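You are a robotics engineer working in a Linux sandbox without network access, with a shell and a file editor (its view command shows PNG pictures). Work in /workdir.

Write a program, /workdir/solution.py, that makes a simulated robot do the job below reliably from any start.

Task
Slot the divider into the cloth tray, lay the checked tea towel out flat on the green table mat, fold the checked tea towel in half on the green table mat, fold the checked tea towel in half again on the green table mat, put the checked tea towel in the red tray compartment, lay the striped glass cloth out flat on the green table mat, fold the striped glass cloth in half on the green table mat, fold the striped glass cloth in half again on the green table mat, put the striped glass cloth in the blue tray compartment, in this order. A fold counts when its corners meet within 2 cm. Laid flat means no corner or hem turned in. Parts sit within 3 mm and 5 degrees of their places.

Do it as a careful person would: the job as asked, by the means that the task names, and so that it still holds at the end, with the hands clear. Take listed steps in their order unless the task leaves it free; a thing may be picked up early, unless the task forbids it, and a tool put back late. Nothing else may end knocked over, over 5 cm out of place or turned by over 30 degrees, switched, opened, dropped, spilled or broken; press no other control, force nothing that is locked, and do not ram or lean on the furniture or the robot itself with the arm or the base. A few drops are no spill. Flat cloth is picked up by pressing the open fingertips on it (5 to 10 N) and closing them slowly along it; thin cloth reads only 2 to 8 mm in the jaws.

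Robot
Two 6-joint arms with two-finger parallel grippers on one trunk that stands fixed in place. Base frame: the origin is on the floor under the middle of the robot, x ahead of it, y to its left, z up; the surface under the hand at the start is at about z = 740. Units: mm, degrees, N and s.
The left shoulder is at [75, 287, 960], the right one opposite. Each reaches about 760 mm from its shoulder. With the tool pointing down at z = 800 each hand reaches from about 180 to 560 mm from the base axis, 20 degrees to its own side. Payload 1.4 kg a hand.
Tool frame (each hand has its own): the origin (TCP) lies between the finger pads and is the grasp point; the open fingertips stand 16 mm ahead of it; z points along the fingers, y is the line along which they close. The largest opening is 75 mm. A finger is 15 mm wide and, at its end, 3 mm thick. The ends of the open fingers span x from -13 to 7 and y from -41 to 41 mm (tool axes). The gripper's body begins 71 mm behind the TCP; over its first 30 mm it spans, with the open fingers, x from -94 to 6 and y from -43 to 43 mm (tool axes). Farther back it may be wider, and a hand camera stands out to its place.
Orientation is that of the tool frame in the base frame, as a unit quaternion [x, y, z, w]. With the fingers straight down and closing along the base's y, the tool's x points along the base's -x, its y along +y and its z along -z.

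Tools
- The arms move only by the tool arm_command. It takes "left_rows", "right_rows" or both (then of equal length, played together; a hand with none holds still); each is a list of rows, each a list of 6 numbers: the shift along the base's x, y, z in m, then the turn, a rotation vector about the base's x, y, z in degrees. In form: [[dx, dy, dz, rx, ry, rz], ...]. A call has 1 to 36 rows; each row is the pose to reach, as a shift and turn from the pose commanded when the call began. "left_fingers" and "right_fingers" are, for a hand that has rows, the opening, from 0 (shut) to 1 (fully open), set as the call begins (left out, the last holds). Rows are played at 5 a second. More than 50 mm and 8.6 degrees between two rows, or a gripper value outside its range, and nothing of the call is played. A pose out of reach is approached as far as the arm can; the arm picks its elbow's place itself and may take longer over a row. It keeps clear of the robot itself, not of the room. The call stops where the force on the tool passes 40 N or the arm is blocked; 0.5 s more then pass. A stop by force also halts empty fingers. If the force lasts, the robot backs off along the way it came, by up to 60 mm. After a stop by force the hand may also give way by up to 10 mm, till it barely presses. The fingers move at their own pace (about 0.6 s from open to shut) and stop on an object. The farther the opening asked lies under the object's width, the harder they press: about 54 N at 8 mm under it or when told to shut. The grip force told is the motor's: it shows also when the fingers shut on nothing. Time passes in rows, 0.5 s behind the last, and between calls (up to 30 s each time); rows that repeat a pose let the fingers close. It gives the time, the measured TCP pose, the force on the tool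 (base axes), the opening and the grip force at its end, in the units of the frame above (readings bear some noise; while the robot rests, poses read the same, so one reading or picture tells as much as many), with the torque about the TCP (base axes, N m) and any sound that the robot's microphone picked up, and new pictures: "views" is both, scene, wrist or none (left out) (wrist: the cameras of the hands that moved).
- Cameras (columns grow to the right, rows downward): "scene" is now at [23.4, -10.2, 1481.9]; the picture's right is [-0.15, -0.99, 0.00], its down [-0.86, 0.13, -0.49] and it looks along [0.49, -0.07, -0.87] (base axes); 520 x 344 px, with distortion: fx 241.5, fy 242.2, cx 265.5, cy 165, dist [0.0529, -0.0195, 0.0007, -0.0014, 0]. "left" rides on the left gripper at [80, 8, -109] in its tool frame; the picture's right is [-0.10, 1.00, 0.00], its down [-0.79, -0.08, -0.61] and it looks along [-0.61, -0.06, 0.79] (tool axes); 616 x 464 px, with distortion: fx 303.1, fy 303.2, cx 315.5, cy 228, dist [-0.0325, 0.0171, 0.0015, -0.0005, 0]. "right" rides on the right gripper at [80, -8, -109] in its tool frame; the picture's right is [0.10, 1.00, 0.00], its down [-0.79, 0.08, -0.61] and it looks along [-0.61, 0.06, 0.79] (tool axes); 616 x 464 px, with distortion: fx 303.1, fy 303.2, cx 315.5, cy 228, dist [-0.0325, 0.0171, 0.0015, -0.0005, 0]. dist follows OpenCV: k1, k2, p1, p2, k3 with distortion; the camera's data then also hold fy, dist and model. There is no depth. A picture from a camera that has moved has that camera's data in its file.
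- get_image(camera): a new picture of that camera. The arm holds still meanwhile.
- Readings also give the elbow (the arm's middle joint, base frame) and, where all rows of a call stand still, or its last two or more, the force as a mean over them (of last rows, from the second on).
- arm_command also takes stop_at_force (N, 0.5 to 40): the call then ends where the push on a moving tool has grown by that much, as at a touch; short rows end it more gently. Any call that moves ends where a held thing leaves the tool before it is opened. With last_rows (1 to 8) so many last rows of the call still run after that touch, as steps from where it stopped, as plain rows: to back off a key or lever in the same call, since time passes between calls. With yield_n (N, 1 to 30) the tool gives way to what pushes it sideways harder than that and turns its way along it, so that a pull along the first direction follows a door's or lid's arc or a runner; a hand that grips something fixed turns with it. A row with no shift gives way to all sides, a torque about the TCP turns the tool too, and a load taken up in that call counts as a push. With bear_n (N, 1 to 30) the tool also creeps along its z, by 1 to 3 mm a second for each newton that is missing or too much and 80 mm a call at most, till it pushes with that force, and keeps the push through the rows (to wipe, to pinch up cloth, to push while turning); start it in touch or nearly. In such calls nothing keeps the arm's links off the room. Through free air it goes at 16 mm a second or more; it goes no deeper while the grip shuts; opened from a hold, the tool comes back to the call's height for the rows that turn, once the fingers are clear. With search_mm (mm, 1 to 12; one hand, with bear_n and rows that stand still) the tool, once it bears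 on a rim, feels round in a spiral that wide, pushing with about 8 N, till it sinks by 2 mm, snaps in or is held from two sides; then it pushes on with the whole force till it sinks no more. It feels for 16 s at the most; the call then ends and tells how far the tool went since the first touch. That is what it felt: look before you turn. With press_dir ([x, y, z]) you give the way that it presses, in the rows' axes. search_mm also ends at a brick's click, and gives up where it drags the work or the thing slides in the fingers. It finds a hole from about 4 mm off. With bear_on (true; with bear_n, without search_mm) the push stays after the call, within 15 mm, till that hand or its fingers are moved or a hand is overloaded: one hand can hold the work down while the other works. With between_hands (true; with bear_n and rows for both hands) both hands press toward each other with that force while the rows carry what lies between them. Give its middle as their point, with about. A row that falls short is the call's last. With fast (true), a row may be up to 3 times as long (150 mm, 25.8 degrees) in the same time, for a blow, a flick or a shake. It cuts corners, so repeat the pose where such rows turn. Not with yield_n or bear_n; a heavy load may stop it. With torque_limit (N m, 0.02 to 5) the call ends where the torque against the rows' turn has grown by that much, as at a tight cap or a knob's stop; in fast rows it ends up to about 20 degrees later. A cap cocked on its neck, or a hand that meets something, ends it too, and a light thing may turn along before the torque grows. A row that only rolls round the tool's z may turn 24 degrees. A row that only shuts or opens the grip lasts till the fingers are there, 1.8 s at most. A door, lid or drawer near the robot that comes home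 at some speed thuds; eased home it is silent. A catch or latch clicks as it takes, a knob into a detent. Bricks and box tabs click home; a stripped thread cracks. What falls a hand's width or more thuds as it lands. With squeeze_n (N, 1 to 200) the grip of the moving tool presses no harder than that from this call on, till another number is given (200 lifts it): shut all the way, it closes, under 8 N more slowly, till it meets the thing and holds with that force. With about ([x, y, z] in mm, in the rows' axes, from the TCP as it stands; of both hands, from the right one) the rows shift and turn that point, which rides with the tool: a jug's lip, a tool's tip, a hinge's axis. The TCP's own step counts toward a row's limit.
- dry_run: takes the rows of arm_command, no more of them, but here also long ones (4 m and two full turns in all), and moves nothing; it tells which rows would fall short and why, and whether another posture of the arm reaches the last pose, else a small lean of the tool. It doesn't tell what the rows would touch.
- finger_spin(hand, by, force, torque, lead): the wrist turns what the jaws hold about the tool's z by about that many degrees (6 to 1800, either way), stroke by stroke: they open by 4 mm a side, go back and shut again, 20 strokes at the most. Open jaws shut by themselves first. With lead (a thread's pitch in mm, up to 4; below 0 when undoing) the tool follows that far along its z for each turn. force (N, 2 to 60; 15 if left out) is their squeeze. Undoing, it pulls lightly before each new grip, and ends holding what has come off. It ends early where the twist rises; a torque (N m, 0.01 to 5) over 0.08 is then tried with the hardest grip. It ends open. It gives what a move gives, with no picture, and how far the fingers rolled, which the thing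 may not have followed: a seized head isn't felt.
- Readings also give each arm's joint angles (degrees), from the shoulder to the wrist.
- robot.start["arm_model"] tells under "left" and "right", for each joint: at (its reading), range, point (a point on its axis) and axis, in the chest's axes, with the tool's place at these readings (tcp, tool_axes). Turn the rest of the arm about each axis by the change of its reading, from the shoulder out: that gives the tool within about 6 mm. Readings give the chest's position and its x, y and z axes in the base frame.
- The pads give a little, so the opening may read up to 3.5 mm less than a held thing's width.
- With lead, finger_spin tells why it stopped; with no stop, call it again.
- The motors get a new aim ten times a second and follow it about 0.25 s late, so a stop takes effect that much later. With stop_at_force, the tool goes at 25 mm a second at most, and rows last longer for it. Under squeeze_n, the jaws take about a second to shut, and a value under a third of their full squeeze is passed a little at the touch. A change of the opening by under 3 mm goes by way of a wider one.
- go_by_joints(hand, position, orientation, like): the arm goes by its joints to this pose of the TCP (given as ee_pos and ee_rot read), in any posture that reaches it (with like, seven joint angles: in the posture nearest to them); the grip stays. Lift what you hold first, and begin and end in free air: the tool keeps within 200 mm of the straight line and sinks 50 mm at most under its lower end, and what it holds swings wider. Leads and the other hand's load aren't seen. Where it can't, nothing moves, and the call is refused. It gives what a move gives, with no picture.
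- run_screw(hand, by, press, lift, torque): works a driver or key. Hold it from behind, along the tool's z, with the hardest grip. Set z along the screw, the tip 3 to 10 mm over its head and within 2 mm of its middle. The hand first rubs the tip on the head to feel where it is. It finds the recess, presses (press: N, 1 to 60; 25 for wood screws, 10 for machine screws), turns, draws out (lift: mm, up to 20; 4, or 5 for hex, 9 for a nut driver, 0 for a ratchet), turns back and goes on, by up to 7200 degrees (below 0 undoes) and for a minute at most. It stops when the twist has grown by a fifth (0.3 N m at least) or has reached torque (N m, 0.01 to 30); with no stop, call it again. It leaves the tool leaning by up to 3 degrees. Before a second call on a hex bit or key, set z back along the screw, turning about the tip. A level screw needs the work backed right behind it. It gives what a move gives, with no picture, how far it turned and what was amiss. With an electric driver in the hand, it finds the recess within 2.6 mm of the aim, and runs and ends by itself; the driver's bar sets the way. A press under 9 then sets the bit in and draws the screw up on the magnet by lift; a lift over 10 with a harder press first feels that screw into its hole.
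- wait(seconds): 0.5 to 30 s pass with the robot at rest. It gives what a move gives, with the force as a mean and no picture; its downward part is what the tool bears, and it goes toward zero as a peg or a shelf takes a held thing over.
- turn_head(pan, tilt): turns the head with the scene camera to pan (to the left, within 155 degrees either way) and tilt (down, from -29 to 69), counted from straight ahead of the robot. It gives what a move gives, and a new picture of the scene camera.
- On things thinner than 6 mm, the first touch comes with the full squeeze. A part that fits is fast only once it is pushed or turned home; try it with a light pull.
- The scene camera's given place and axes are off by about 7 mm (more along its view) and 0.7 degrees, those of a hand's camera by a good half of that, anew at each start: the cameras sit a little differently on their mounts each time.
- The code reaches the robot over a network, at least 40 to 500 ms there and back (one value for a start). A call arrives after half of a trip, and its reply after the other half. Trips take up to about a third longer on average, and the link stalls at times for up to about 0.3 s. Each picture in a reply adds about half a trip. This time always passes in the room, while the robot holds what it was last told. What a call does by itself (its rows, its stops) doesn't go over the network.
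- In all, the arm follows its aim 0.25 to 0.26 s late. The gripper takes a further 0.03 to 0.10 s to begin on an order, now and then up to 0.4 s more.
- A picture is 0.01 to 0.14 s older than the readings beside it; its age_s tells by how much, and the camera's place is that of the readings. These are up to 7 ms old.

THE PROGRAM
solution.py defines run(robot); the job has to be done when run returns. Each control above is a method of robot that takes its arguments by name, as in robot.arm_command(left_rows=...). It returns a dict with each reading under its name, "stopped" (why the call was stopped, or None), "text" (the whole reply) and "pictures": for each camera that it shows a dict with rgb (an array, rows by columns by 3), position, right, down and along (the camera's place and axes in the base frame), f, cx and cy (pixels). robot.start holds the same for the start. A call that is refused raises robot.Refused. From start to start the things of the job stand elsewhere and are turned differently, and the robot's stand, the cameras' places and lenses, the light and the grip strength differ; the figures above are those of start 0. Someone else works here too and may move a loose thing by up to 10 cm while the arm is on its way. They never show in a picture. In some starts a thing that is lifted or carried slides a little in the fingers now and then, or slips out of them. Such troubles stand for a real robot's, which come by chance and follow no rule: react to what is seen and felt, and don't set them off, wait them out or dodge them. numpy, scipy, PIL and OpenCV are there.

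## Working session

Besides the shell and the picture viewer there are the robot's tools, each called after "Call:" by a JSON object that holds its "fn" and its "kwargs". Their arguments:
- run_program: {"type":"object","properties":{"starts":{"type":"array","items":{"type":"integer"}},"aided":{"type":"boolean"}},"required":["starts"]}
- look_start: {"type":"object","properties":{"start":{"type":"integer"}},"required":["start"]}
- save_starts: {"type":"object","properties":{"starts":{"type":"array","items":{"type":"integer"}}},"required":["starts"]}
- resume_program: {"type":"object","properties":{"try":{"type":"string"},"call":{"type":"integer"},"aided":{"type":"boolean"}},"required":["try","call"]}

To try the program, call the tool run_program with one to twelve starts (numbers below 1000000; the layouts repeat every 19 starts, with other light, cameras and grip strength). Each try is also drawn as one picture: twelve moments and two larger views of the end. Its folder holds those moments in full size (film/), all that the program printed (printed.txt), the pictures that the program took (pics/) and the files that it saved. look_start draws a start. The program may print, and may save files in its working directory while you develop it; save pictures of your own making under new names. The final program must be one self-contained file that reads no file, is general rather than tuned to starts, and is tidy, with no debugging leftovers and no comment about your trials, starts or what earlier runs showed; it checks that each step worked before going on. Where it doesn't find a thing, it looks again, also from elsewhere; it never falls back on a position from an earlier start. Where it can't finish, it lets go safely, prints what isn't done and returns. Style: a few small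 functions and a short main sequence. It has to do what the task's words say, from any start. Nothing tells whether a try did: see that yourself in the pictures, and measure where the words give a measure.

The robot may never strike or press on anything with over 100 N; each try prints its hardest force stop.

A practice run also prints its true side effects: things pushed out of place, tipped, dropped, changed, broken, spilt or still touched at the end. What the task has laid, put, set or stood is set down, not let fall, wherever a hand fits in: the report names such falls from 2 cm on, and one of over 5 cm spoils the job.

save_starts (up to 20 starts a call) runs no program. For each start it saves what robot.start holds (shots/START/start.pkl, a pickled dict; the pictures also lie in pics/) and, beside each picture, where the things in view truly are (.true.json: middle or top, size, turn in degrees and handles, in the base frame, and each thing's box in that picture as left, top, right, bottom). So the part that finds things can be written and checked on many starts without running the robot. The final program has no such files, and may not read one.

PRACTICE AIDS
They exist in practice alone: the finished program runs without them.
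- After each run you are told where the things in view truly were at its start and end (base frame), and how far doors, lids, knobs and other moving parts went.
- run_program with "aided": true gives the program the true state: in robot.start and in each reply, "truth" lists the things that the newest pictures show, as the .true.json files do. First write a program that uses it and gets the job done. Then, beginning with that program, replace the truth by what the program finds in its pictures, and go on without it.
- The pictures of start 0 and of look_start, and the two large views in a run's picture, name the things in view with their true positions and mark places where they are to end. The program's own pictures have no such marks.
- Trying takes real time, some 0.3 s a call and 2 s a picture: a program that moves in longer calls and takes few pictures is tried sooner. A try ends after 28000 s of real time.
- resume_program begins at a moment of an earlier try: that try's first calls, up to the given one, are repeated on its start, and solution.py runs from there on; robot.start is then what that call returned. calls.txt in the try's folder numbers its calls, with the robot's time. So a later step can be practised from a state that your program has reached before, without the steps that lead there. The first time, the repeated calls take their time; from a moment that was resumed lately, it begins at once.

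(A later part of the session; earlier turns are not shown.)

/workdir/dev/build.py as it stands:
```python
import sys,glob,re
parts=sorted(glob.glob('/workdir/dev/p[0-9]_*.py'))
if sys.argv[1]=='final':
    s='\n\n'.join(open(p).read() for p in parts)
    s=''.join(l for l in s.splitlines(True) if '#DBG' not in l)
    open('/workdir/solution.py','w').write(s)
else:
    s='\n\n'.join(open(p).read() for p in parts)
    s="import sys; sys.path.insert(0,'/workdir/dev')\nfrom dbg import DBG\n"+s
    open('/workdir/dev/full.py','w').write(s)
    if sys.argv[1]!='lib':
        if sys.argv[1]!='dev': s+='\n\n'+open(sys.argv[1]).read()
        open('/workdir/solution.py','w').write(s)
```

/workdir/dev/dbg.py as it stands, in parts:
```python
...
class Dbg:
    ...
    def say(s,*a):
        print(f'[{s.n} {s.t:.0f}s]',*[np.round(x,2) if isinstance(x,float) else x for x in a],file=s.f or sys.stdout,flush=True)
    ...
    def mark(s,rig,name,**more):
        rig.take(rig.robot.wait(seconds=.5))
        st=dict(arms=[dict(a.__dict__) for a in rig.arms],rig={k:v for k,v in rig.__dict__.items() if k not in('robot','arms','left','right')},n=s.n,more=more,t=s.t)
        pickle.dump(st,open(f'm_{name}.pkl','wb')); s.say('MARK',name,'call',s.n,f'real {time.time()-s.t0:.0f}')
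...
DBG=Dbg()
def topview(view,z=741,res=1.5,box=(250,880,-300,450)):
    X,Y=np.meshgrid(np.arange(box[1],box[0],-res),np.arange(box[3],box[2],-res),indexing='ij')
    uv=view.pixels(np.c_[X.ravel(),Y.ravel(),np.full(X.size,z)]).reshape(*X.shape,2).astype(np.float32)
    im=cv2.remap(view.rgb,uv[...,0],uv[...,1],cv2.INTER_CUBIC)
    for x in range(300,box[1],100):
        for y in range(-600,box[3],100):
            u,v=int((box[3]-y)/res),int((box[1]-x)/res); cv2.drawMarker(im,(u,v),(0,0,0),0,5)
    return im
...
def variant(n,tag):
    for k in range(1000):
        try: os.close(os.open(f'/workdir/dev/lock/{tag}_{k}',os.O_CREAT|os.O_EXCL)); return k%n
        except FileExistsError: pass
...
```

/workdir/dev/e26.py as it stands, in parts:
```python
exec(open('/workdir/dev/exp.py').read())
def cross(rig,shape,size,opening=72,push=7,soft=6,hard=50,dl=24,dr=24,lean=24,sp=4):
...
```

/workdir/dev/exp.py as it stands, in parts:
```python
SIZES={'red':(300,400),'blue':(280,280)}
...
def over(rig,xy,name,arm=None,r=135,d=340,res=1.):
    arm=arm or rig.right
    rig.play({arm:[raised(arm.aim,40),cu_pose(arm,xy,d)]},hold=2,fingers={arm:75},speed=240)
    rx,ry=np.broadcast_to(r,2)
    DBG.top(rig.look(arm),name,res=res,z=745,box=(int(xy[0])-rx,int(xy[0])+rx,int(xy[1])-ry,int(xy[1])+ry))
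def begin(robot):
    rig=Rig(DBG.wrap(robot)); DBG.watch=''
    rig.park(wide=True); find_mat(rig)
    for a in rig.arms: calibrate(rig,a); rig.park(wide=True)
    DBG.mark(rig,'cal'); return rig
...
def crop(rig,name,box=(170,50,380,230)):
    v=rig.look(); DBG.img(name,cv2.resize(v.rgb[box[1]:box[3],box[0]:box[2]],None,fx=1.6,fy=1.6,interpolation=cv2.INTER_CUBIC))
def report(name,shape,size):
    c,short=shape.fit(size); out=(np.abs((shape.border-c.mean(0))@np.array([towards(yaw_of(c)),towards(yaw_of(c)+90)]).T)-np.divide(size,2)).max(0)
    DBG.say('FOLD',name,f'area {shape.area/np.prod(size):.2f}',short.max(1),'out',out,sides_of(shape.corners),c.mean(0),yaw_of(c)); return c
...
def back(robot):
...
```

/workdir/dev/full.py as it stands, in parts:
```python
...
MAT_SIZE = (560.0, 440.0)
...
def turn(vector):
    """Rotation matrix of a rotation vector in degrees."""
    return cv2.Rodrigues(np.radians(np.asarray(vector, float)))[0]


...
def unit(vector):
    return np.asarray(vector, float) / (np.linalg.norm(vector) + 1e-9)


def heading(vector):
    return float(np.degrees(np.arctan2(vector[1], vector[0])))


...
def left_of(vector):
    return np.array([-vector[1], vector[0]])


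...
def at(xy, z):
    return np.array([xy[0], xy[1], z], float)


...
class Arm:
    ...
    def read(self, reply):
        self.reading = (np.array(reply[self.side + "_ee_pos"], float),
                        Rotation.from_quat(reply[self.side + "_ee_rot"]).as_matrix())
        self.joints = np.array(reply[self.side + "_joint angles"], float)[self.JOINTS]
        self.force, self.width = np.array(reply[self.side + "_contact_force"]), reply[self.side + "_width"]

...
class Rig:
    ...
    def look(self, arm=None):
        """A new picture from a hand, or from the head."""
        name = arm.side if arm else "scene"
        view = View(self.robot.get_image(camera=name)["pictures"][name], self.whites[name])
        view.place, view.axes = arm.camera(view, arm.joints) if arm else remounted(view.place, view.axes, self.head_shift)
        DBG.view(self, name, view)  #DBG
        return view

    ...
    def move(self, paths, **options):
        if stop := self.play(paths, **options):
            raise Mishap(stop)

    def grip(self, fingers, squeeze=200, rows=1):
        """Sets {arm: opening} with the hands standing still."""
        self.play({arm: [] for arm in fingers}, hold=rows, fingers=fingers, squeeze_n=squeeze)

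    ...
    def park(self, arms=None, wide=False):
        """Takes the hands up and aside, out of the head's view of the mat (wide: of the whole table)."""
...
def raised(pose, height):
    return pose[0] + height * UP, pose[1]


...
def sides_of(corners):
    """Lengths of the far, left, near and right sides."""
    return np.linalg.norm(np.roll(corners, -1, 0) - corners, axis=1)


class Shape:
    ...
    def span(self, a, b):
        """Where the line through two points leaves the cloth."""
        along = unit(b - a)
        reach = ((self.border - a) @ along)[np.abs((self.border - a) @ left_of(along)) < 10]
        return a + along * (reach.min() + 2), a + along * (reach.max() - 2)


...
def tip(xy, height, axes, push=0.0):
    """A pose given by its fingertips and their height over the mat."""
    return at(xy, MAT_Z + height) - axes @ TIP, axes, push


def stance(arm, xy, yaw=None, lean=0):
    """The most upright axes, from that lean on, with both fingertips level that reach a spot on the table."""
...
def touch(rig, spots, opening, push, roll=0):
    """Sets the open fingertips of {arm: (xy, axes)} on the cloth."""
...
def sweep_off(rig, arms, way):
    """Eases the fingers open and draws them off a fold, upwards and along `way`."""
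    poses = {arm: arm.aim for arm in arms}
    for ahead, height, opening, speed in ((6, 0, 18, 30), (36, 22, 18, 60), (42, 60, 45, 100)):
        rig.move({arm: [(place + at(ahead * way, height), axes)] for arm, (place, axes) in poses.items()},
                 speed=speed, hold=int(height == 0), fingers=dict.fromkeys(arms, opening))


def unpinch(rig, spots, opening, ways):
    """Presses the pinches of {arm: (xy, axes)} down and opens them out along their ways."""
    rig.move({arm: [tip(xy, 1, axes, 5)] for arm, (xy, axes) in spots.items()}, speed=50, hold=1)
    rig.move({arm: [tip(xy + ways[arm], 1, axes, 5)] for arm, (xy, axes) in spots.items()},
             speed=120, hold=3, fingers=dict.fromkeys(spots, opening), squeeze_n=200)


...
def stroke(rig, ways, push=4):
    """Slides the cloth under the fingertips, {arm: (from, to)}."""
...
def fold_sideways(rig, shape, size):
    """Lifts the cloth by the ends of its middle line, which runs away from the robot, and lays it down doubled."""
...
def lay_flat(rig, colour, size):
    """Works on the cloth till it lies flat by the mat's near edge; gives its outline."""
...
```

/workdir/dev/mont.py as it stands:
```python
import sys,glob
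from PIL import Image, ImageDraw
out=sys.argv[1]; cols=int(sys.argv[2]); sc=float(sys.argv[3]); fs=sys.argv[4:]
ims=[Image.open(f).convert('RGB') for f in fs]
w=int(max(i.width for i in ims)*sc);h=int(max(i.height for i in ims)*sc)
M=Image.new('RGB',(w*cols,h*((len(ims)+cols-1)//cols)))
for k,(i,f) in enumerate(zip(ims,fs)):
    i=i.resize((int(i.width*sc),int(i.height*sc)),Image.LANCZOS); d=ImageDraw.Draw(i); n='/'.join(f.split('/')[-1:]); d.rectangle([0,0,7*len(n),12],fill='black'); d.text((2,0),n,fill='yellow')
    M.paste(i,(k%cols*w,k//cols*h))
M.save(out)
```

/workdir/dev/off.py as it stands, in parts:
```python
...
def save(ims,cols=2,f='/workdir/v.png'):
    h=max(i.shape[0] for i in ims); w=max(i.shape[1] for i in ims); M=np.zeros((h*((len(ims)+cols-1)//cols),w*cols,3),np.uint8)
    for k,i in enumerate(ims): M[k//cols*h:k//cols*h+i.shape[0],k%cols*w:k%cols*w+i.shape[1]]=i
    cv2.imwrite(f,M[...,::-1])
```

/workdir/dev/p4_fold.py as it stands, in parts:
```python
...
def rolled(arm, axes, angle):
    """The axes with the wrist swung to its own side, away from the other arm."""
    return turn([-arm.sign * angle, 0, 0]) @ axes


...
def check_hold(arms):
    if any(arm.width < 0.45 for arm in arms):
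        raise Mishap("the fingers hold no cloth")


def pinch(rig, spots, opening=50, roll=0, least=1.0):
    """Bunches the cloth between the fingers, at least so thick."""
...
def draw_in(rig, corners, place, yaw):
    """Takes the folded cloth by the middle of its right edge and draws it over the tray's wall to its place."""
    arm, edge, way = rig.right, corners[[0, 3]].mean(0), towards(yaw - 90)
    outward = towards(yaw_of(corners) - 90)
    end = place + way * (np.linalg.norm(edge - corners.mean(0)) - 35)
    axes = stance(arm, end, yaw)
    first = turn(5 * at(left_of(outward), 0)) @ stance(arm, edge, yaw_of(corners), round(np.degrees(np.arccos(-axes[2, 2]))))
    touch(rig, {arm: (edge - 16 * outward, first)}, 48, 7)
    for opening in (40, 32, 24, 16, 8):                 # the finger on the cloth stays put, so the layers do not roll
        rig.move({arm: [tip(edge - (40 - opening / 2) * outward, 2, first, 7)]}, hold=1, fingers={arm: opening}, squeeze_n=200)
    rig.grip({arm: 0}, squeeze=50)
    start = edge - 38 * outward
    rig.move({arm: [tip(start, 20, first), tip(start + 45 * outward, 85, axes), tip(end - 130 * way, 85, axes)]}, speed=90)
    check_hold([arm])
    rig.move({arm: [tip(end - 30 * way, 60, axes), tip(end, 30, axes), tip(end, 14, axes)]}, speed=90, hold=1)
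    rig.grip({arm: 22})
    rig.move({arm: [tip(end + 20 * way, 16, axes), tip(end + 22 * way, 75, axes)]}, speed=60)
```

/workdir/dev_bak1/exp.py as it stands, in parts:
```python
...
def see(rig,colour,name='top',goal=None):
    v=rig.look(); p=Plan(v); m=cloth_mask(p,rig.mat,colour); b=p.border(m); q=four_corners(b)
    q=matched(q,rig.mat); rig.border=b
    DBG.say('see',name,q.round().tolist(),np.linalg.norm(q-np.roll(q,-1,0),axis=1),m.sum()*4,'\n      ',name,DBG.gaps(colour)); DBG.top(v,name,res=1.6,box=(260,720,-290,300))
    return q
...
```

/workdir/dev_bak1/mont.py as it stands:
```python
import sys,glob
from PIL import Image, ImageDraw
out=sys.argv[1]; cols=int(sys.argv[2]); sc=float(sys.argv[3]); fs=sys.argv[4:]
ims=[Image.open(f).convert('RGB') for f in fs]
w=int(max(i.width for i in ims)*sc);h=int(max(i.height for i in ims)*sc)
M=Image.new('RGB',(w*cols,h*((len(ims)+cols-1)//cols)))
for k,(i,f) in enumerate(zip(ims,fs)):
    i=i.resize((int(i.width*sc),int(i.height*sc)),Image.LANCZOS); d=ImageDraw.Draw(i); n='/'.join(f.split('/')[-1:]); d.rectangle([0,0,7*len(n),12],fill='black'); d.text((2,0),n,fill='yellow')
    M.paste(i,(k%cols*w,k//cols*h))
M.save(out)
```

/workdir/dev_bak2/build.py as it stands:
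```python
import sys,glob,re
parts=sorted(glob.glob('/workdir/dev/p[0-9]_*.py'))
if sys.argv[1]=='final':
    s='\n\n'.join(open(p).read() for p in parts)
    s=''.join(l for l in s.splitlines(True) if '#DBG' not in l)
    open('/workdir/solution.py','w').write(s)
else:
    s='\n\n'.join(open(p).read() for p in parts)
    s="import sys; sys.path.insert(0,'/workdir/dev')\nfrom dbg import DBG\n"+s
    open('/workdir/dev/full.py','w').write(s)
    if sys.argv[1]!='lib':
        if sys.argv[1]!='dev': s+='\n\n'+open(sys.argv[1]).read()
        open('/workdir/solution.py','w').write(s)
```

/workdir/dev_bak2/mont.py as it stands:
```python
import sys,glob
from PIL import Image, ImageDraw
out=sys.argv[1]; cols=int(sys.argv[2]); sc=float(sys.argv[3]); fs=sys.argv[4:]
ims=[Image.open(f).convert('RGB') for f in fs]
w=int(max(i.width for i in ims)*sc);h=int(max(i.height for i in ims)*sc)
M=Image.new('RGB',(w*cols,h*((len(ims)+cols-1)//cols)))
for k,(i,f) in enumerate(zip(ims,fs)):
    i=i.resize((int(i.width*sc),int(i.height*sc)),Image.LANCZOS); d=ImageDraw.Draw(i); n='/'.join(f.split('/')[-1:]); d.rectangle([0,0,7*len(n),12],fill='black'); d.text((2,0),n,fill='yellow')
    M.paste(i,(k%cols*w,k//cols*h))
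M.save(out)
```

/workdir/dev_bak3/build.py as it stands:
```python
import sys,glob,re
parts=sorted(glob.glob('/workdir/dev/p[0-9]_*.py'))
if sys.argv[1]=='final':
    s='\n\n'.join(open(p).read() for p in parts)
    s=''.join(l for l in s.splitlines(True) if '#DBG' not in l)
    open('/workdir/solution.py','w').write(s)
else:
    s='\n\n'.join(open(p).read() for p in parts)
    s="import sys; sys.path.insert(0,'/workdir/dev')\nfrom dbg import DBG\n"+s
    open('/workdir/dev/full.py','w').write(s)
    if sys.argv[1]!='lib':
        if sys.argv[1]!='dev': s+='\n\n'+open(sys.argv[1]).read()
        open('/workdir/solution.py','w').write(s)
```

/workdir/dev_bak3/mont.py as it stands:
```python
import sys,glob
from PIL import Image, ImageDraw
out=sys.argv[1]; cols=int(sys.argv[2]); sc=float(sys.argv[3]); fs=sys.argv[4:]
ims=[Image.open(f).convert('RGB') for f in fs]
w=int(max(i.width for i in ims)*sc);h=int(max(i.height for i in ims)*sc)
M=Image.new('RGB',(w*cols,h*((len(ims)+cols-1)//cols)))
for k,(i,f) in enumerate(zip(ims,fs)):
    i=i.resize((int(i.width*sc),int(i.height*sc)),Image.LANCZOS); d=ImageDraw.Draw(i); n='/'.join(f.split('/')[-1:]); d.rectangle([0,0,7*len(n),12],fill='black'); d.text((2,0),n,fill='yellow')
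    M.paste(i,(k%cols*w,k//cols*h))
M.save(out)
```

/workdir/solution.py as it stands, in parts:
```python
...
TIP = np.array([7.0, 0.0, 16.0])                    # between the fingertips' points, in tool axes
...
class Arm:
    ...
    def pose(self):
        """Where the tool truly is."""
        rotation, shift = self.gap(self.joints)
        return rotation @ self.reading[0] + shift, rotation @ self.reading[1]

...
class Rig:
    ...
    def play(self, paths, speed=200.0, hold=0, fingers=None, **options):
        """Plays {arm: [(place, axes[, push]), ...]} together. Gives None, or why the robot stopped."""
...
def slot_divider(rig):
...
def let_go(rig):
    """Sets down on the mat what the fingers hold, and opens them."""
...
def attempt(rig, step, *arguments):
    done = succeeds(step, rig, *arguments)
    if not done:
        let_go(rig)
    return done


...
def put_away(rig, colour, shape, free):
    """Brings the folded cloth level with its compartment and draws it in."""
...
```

View /workdir/v.png

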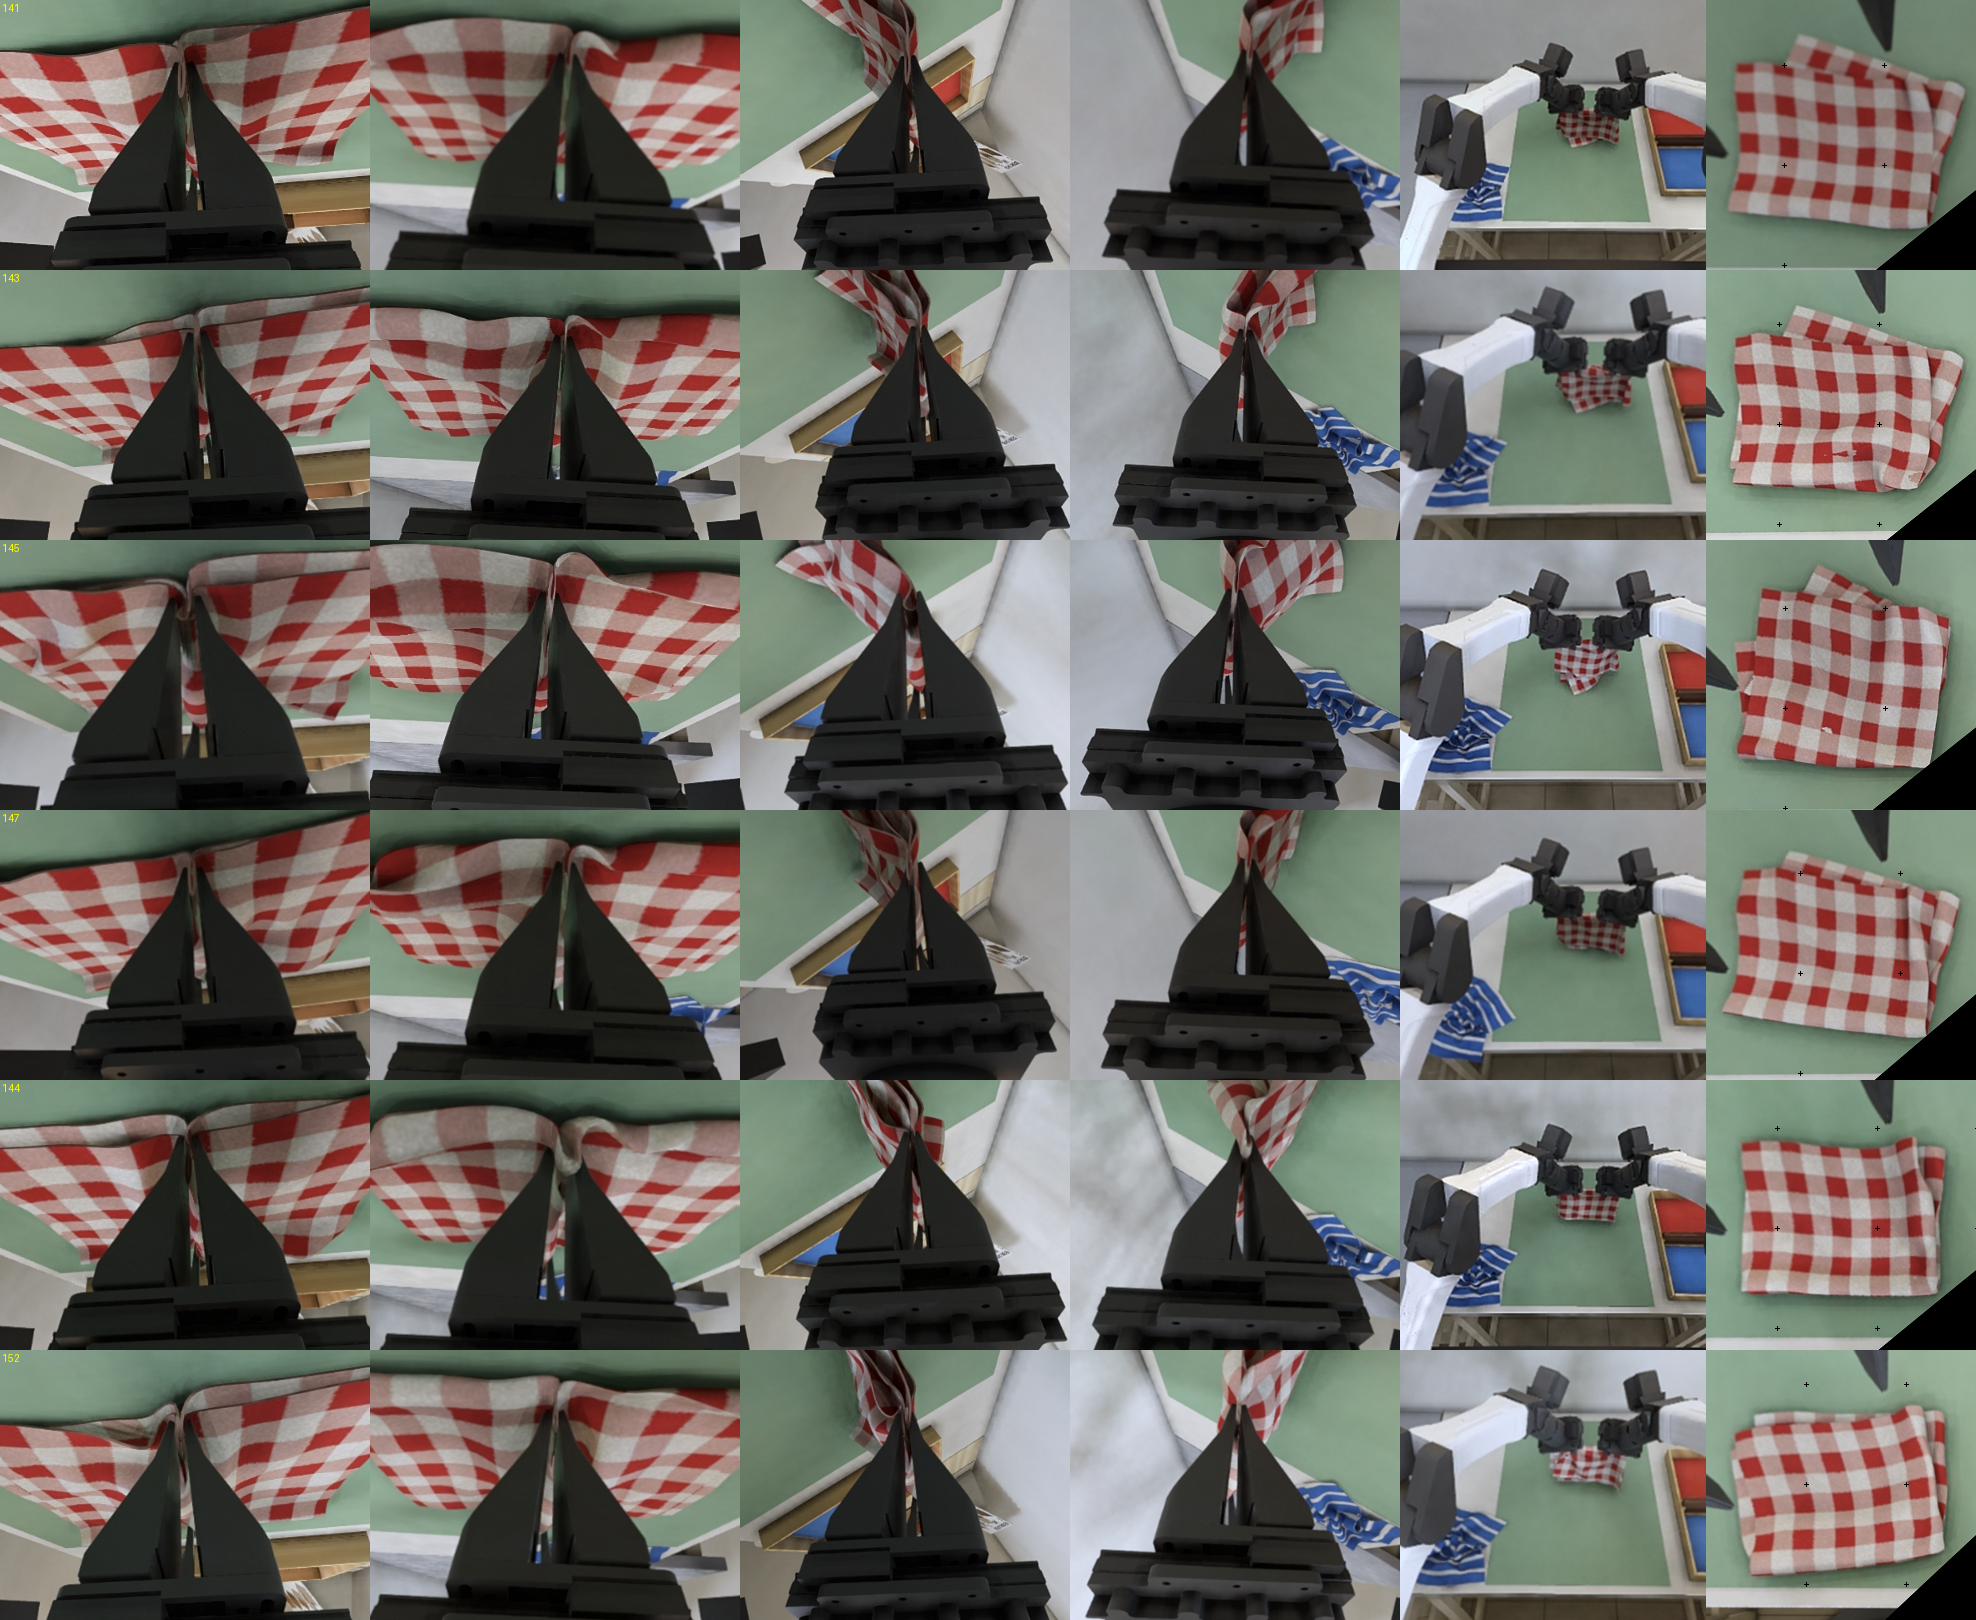

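```bash
cd /workdir; cat > dev/e27.py <<'E'
exec(open('/workdir/dev/exp.py').read())
def cross(rig,shape,size,opening=72,push=7,soft=6,hard=50,dl=24,dr=24,lean=24,sp=4,whole=False,seq=False):
    ends = shape.span(shape.corners[1:3].mean(0), shape.corners[[0, 3]].mean(0))
    along, lay = unit(ends[1] - ends[0]), -left_of(unit(ends[1] - ends[0]))
    if size[1]<180: lean=max(lean,38); dl-=6; dr-=6
    spots = {arm: (xy := end + arm.sign * depth * along + 2 * lay, stance(arm, xy, heading(arm.sign * along), lean)) for arm, end, depth in zip(rig.arms, ends,(dl,dr))}
    drop, last = size[0] / 2 - opening/2, np.mean(ends, 0)[0] - (rig.mat_centre[0] - MAT_SIZE[0] / 2 + 75)
    first = last - drop - 15
    def carry(*steps, **options):
        rig.move({arm: [tip(xy + ahead * lay - arm.sign * spread * along, height, turn(tilt * at(left_of(lay), 0)) @ axes) for ahead, height, spread, tilt in steps] for arm, (xy, axes) in spots.items()}, **options)
    ims=[]
    def pic(arms=(rig.left,)): ims.extend([rig.look(a).rgb[30:270,175:455] for a in arms])
    touch(rig,spots,opening,push)
    if seq: pic()
    rig.grip(dict.fromkeys(spots, 0), squeeze=soft, rows=8); w=[a.width for a in spots]
    if seq: pic()
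    if hard!=soft: rig.grip(dict.fromkeys(spots, 0), squeeze=hard)
    if seq: pic()
    carry((0, 22, 0, 0),speed=100,hold=1); pic()
    carry((0, 50, sp, 0),speed=100,hold=1); pic(rig.arms)
    DBG.img(f'seq_o{opening}p{push}s{soft}h{hard}d{dl}',np.hstack(ims)); DBG.say('PINCH',opening,push,soft,hard,dl,w,[a.width for a in spots])
    if not whole:
        carry((0,8,0,0),speed=80); unpinch(rig,spots,opening,dict.fromkeys(spots,np.zeros(2))); rig.move({a:[raised(a.pose,50)] for a in spots},speed=100); return
    carry((0, drop + 25, sp, 10),(first - 110, drop + 25, sp, 30), speed=100, hold=2)
    crop(rig,'hang')
    carry((first - 110, drop + 5, sp, 30), (first, drop - 20, sp, 30), (first + 0.4 * drop, 0.6 * drop, sp, 38),
          (first + 0.8 * drop, 0.28 * drop, sp, 45), (last - 8, 12, sp, 45), (last, 9, 0, 45), speed=70, hold=1)
    sweep_off(rig, spots, lay)
def stretch(rig,colour,size,goal):
    for k in range(3):
        shape=see(rig,colour); s=sides_of(shape.corners); DBG.say('stretch',s)
        if min(s[1],s[3])>size[0]-8: break
        c=shape.corners; a=unit(goal[0]-goal[3]); ways={}
        for arm,pair in ((rig.left,[2,3]),(rig.right,[1,0])):
            e=c[pair].mean(0); o=a if arm is rig.right else -a; ways[arm]=(e-20*o,goal[pair].mean(0)-12*o)
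        stroke(rig,ways)
    return shape
@guarded
def run(robot):
    rig,name=back(robot); colour='red'; size=SIZES[colour]; DBG.slide=0; DBG.o=(2,1,2)
    for a in rig.arms: a.read(robot.start); a.told,a.aim,a.push,a.adrift=a.reading,a.pose,0.,True
    shape=lay_flat(rig,colour,size); fold_sideways(rig,shape,size); size=np.multiply(size,(1,.5))
    shape=see(rig,colour); goal=report('half',shape,size); over(rig,goal.mean(0),'half',rig.left,(175,135),420,1.3); rig.park()
    for k in (dict(),dict(push=12,soft=12,hard=12),dict(opening=50)):
        cross(rig,shape,size,seq=True,**k); shape=stretch(rig,colour,size,goal)
    over(rig,goal.mean(0),'half',rig.left,(175,135),420,1.3); rig.park()
    cross(rig,shape,size,whole=True,seq=True,push=12,soft=10,hard=20,opening=60)
    shape=see(rig,colour); q=report('quarter',shape,size*(.5,1)); over(rig,q.mean(0),'quarter')
E
python3 dev/build.py dev/e27.py
```

```text
(no output)
```

Call:
{"fn": "resume_program", "kwargs": {"try": "047_start137", "call": 107}}

```text
start 137: the program ran to its end; ended at 305 s after 54 calls; force stops 0; side effects: none; picture: runs/057_start137/film.png
truly, at the start (base frame, mm): cloth tray middle [499.0, -427.0, 760.0], turned -89.0 degrees; tray divider middle [570.0, -261.0, 766.0], turned -1.0 degrees; checked tea towel middle [607.0, 301.0, 754.0]; green table mat top [575.0, -30.0, 741.0], turned -90.0 degrees; red tray compartment top [597.0, -425.0, 746.0], turned -89.0 degrees; striped glass cloth middle [398.0, 305.0, 750.0]; blue tray compartment top [401.0, -428.0, 746.0], turned -89.0 degrees; lemon curd jar middle [385.0, -660.0, 766.0], turned -90.0 degrees; plum jam jar middle [375.0, -755.0, 766.0], turned -90.0 degrees; shortbread box middle [505.0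, -660.0, 756.0], turned 3.0 degrees; fudge box middle [490.0, -750.0, 755.0], turned -4.0 degrees
truly, at the end (base frame, mm): cloth tray middle [499.0, -427.0, 760.0], turned -89.0 degrees; tray divider middle [498.0, -426.0, 772.0], turned -89.0 degrees; checked tea towel middle [473.0, -60.0, 745.0]; green table mat top [575.0, -30.0, 741.0], turned -90.0 degrees; striped glass cloth middle [399.0, 304.0, 750.0]
047_start137 flatred
```

```bash
cd /workdir; d=$(ls -d runs/* | tail -1); grep -E "FROM|flat\?|FOLD|PINCH|stretch [^.]|CRASH|MISH" $d/log.txt | cut -c1-150; ls $d/x_* | grep -E 'seq|half|quar|hang'; rm v.png; python3 dev/mont.py v1.png 1 1 $d/x_*seq*; python3 dev/mont.py v2.png 4 1 $d/x_*{half,hang,quarter}.png
```

```text
[107 189s] FROM 047_start137 flatred 2.23
[111 190s] flat? red on 1.00 area 1.01 [10.2  3.1  8.8 10.2] [386.5 306.8 397.4 302. ] [-7.2 -7. ] -3.24 False
[118 207s] flat? red on 1.00 area 1.02 [6.1 3.9 9.2 9.2] [394.  304.  396.7 302.4] [-0.3 -8.4] -0.7 True
[136 256s] FOLD half area 1.09 [1.4 3.2 3.2 1.4] out [14.8  7.5] [207.  305.1 210.  304.6] [477.5 -67.9] 0.21
[152 286s] PINCH 72 7 6 50 24 [5.0, 3.7] [3.7, 2.8]
[160 300s] stretch [200.4 267.2 211.3 297.4]
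[161 305s] CRASH e=stretch(rig,colour,size,goal)
runs/057_start137/x_138_half.png
runs/057_start137/x_152_seq_o72p7s6h50d24.pngTraceback (most recent call last):
  File "/workdir/dev/mont.py", line 4, in <module>
    ims=[Image.open(f).convert('RGB') for f in fs]
         ~~~~~~~~~~^^^
    fp = builtins.open(filename, "rb")
FileNotFoundError: [Errno 2] No such file or directory: 'runs/057_start137/x_*hang.png'
```

```bash
cd /workdir; d=runs/057_start137; tail -16 $d/log.txt | cut -c1-220; python3 - <<'E'
import glob
from PIL import Image
d='runs/057_start137'; a=Image.open(glob.glob(d+'/x_*seq*.png')[0]); b=Image.open(glob.glob(d+'/x_*half.png')[0]); c=Image.open(d+'/x_160_top.png')
M=Image.new('RGB',(a.width,240+310)); M.paste(a,(0,0)); M.paste(b,(0,240)); M.paste(c,(300,240)); M.save('v.png')
E
```

```text
                                              ~~~~~~~^^^^^^^^^^^^^^^^^^^^^^
  File "solution.py", line 1202, in stretch
    stroke(rig,ways)
    ~~~~~~^^^^^^^^^^
  File "solution.py", line 947, in stroke
    touch(rig, {arm: (way[0], axes[arm]) for arm, way in ways.items()}, 8, push)
    ~~~~~^^^^^^^^^^^^^^^^^^^^^^^^^^^^^^^^^^^^^^^^^^^^^^^^^^^^^^^^^^^^^^^^^^^^^^^
  File "solution.py", line 880, in touch
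    rig.move({arm: [tip(xy, 75, rolled(arm, axes, roll)), tip(xy, 25, axes)] for arm, (xy, axes) in spots.items()},
    ~~~~~~~~^^^^^^^^^^^^^^^^^^^^^^^^^^^^^^^^^^^^^^^^^^^^^^^^^^^^^^^^^^^^^^^^^^^^^^^^^^^^^^^^^^^^^^^^^^^^^^^^^^^^^^^
             fingers=dict.fromkeys(spots, opening), squeeze_n=200)
             ^^^^^^^^^^^^^^^^^^^^^^^^^^^^^^^^^^^^^^^^^^^^^^^^^^^^^
  File "solution.py", line 441, in move
    raise Mishap(stop)
<run_path>.Mishap: out of reach
```

View /workdir/v.png

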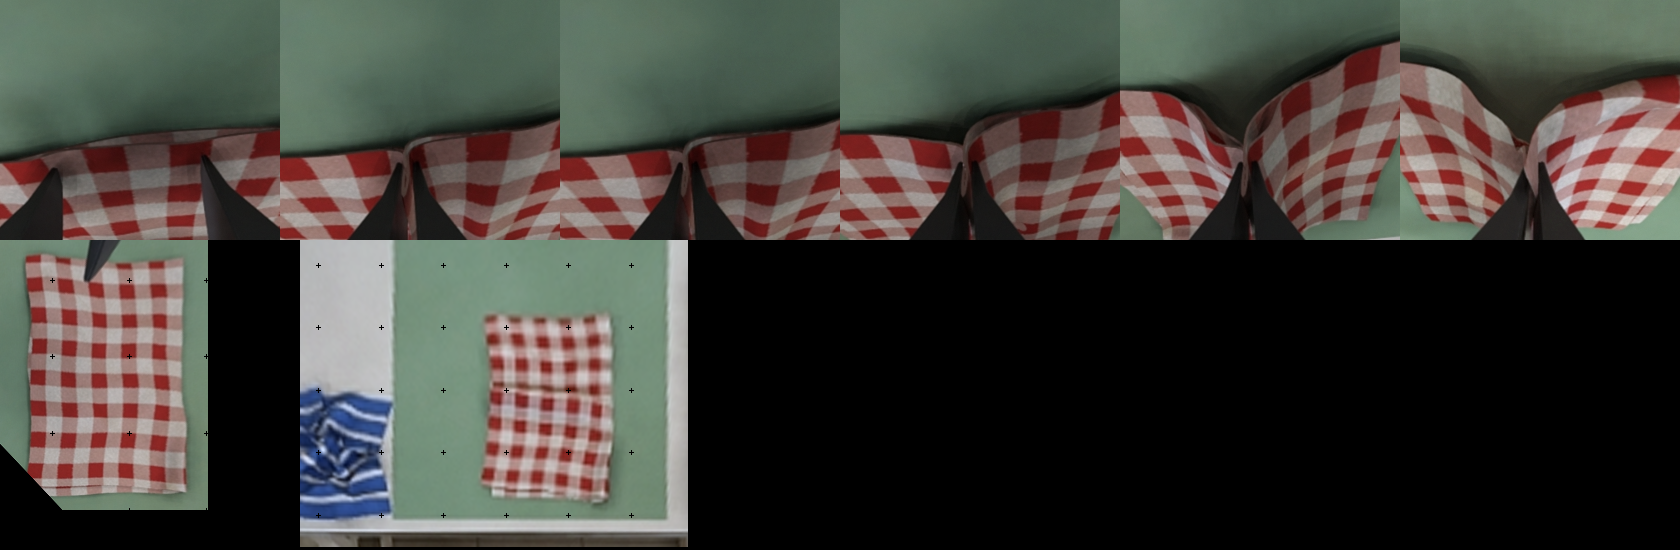

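```bash
cd /workdir; ls runs/054_start137/x_*; python3 dev/mont.py v.png 1 0.9 runs/054_start137/x_*a_pinch.png runs/054_start137/x_*a_hang.png
```

```text
runs/054_start137/x_505_scene.png
runs/054_start137/x_505_top.png
runs/054_start137/x_517_left.png
runs/054_start137/x_518_right.png
runs/054_start137/x_519_a_pinch.png
runs/054_start137/x_519_scene.png
runs/054_start137/x_521_left.png
runs/054_start137/x_522_right.png
runs/054_start137/x_523_a_hang.png
runs/054_start137/x_523_scene.png
runs/054_start137/x_525_left.png
runs/054_start137/x_526_right.png
runs/054_start137/x_527_a_mid.png
runs/054_start137/x_527_scene.png
runs/054_start137/x_529_scene.png
runs/054_start137/x_530_left.png
runs/054_start137/x_531_right.png
runs/054_start137/x_531_st_low.png
runs/054_start137/x_533_scene.png
runs/054_start137/x_534_left.png
runs/054_start137/x_535_right.png
runs/054_start137/x_535_st_end.png
runs/054_start137/x_537_scene.png
runs/054_start137/x_538_left.png
runs/054_start137/x_539_right.png
runs/054_start137/x_539_st_open.png
runs/054_start137/x_543_scene.png
runs/054_start137/x_544_left.png
runs/054_start137/x_545_right.png
runs/054_start137/x_545_st_off.png
runs/054_start137/x_547_scene.png
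runs/054_start137/x_547_top.png
runs/054_start137/x_549_half.png
runs/054_start137/x_549_left.png
```

View /workdir/v.png

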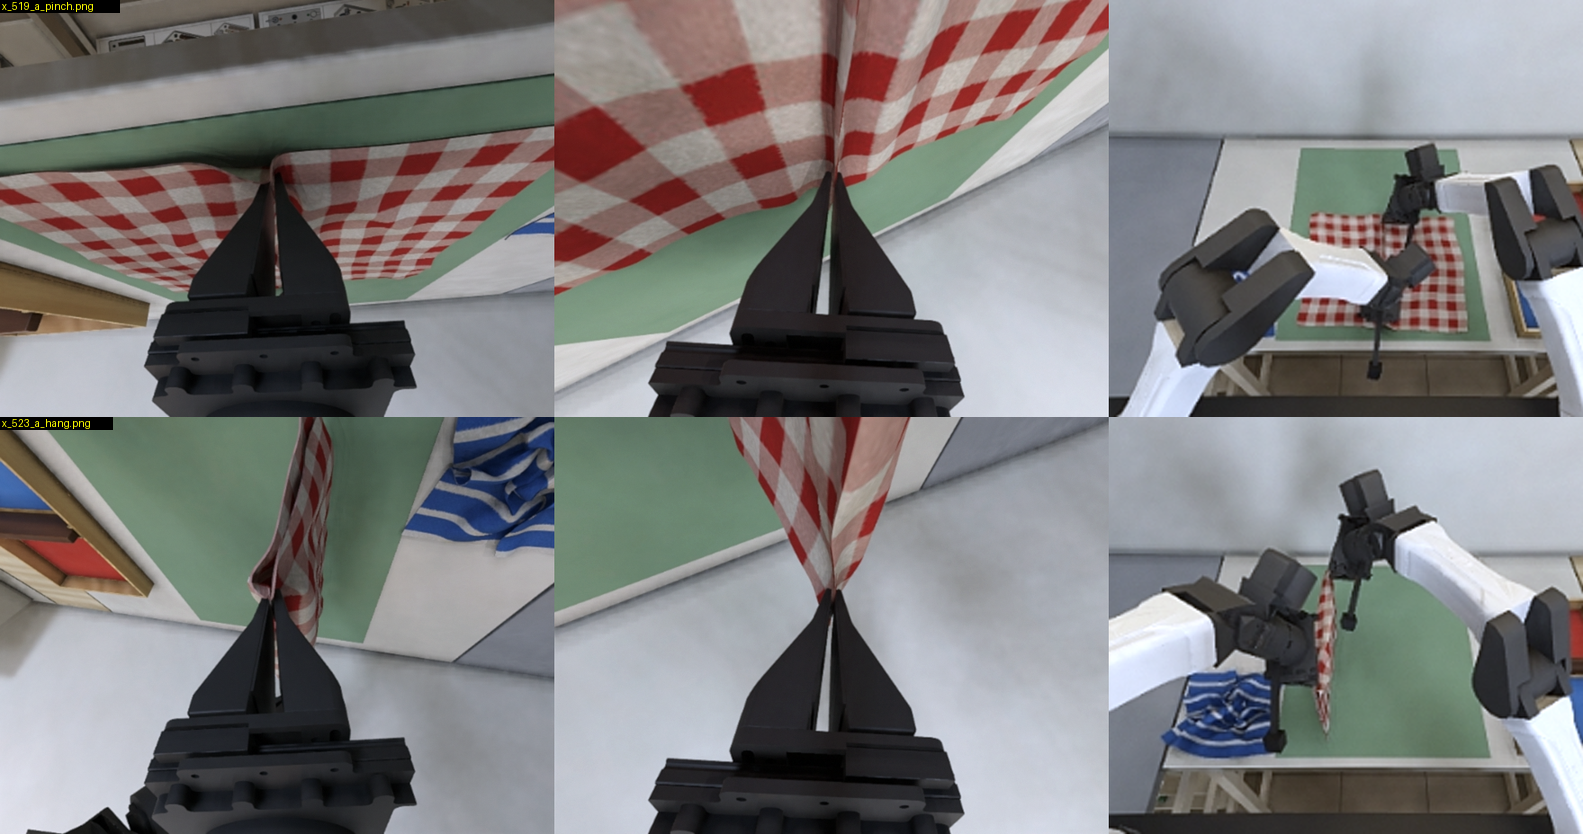

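```bash
cd /workdir; python3 - <<'E'
s=open('dev/p4_fold.py').read()
s=s.replace("        rig.move({arm: [tip(edge - (40 - opening / 2) * outward, 2, first, 7)]}, hold=1, fingers={arm: opening}, squeeze_n=200)","        rig.play({arm: [tip(edge - (40 - opening / 2) * outward, 2, first, 7)]}, hold=1, fingers={arm: opening}, squeeze_n=200)")
open('dev/p4_fold.py','w').write(s)
s=open('dev/e27.py').read()
s=s[:s.index('def stretch')]
s=s.replace("    carry((0, 22, 0, 0),speed=100,hold=1); pic()\n    carry((0, 50, sp, 0),speed=100,hold=1); pic(rig.arms)\n","    carry((0, 22, 0, 0),(0, 55, sp, 0),speed=100,hold=1); pic(); ims.append(dbg.topview(rig.look(),res=1.5,box=(300,660,-220,100)))\n")
s=s.replace("exec(open('/workdir/dev/exp.py').read())","exec(open('/workdir/dev/exp.py').read())\nimport dbg")
s+='''
def stretch(rig,colour,size,goal):
    for k in range(3):
        shape=see(rig,colour); s=sides_of(shape.corners); DBG.say('stretch',s)
        if min(s[1],s[3])>size[0]-9 or k==2: break
        c=shape.corners; a=unit(goal[0]-goal[3]); f=.7 if s[1]<s[3]-10 else .3 if s[3]<s[1]-10 else .5; ways={}
        for arm,(l,r),o,lean,roll in ((rig.left,(2,3),-a,24,15),(rig.right,(1,0),a,30,25)):
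            e=f*c[l]+(1-f)*c[r]-16*o; g=f*goal[l]+(1-f)*goal[r]-8*o; ways[arm]=(e,g,rolled(arm,stance(arm,g if o is a else e,0,lean),roll))
        touch(rig,{arm:(w[0],w[2]) for arm,w in ways.items()},8,4)
        rig.move({arm:[tip(w[1],0,w[2],4)] for arm,w in ways.items()},speed=70,hold=1); rig.move({arm:[raised(arm.pose,40)] for arm in ways},speed=100)
    return shape
def side(rig,shape,size,yaw,opening,o=(2,1)):
    left, right, corners = rig.left, rig.right, shape.corners
    near, far = shape.span(corners[2:].mean(0), corners[:2].mean(0))
    along, lay = unit(far - near), -left_of(unit(far - near))
    near, far = near + 26 * along + o[0] * lay, far - 24 * along + o[1] * lay
    spots = {right: (far, stance(right, far, heading(along)+yaw, 30)), left: (near, stance(left, near, heading(along)+yaw, 24))}
    drop = size[1] / 2 - 14
    def carry(*steps, **options):
        rig.move({arm: [tip(xy + (ahead - drop / 2) * lay - arm.sign * spread * along, height, rolled(arm, turn([0,0,-yaw])@axes, rolls[arm is right]))
                        for ahead, height, spread, *rolls in steps] for arm, (xy, axes) in spots.items()}, **options)
        check_hold(spots)
    pinch(rig, {right: spots[right]}, opening)
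    rig.move({right: [tip(far, 5, spots[right][1]), tip(far, 8, rolled(right, spots[right][1], 30))]})
    pinch(rig, {left: spots[left]}, opening, roll=10)
    carry((drop / 2, 25, 0, 15, 25), (drop / 2, 50, 2, 15, 25), (drop / 2, .5*drop, 2, 15, 25),speed=100,hold=2)
    DBG.top(rig.look(),'tent1',res=1.5,box=(300,660,-240,180)); DBG.say('TENT1',[a.pose[0]+a.pose[1]@TIP for a in rig.arms],near,far)
    carry((drop / 2, drop + 22, 2, 15, 25), (-18, drop + 22, 2, 15, 25),speed=100, hold=3)
    carry((12, drop - 10, 2, 15, 25), (0.78 * drop, 0.25 * drop, 2, 10, 30), (drop + 2, 12, 2, 3, 40), (drop + 12, 8, 0, 0, 40),speed=80, hold=1)
    sweep_off(rig, spots, lay)
KS=[dict(),dict(push=12,soft=10),dict(opening=50),dict(soft=7,hard=12),dict(dl=36),dict(opening=50,push=12,soft=10,hard=15,dl=32)]
@guarded
def run(robot):
    V=DBG.variant(12,'t'); rig=begin(robot); DBG.say('VARIANT',V); slot_divider(rig)
    for n,(colour,free) in enumerate((('red',('red','blue')),('blue',('blue',)))):
        size=SIZES[colour]; DBG.slide=n
        shape=lay_flat(rig,colour,size); DBG.mark(rig,'flat'+colour)
        yaw,opening=(0,10,-10)[(V+n)%3],(44,37)[V//3%2]; DBG.say('SIDE',yaw,opening)
        attempt(rig,side,shape,size,yaw,opening); size=np.multiply(size,(1,.5))
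        shape=see(rig,colour); goal=report('half',shape,size); over(rig,goal.mean(0),f'half_y{yaw}o{opening}',rig.left,(175,135),420,1.); rig.park()
        for k in range(3):
            try: cross(rig,shape,size,**KS[(V+k+3*n)%6]); shape=stretch(rig,colour,size,goal)
            except Mishap as m: DBG.say('MISHAP',m); let_go(rig); shape=see(rig,colour)
        cross(rig,shape,size,whole=True,**KS[(V+3+3*n+V//6)%6])
        shape=see(rig,colour); q=report('quarter',shape,size*(.5,1)); over(rig,q.mean(0),'quarter')
        try: put_away(rig,colour,shape,free)
        except Trouble as t: DBG.say('TROUBLE',t); let_go(rig)
'''
open('dev/e28.py','w').write(s)
E
python3 dev/build.py dev/e28.py; python3 -m py_compile solution.py; cat dev/clr.py | head -40
```

```text
exec(open('/workdir/dev/off.py').read())
st=pickle.load(open('/workdir/shots/1/start.pkl','rb'))
L,R=Arm('left',st),Arm('right',st)
def body(a,pose):
    ax=a.leaned(pose[0],pose[1]); j,ok=a.solve(*a.command(pose[0],ax)); p,t,pts,_=a.chain(j)
    seg={'up':(pts[1],pts[2]),'fore':(pts[2],pts[3]),'w1':(pts[3],pts[4]),'w2':(pts[4],p-t[:,2]*80),'cam':(p+t@[0,0,-109],p+t@[80,0,-109]),'body':(p+t@[0,0,-100],p+t@[-60,0,-100])}
    return {k:np.linspace(*v,12) for k,v in seg.items()},j,ok,np.linalg.norm(turn_vector(ax@pose[1].T))
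def clr(pl,pr,say=True):
    a,ja,oa,la=body(L,pl); b,jb,ob,lb=body(R,pr)
    d=sorted((np.linalg.norm(u[:,None]-v,axis=2).min().round(),k,l) for k,u in a.items() for l,v in b.items())
    if say: print([(int(x),k,l) for x,k,l in d[:3]],oa,ob,round(la),round(lb),ja.round(),jb.round())
    return d[0][0]
```

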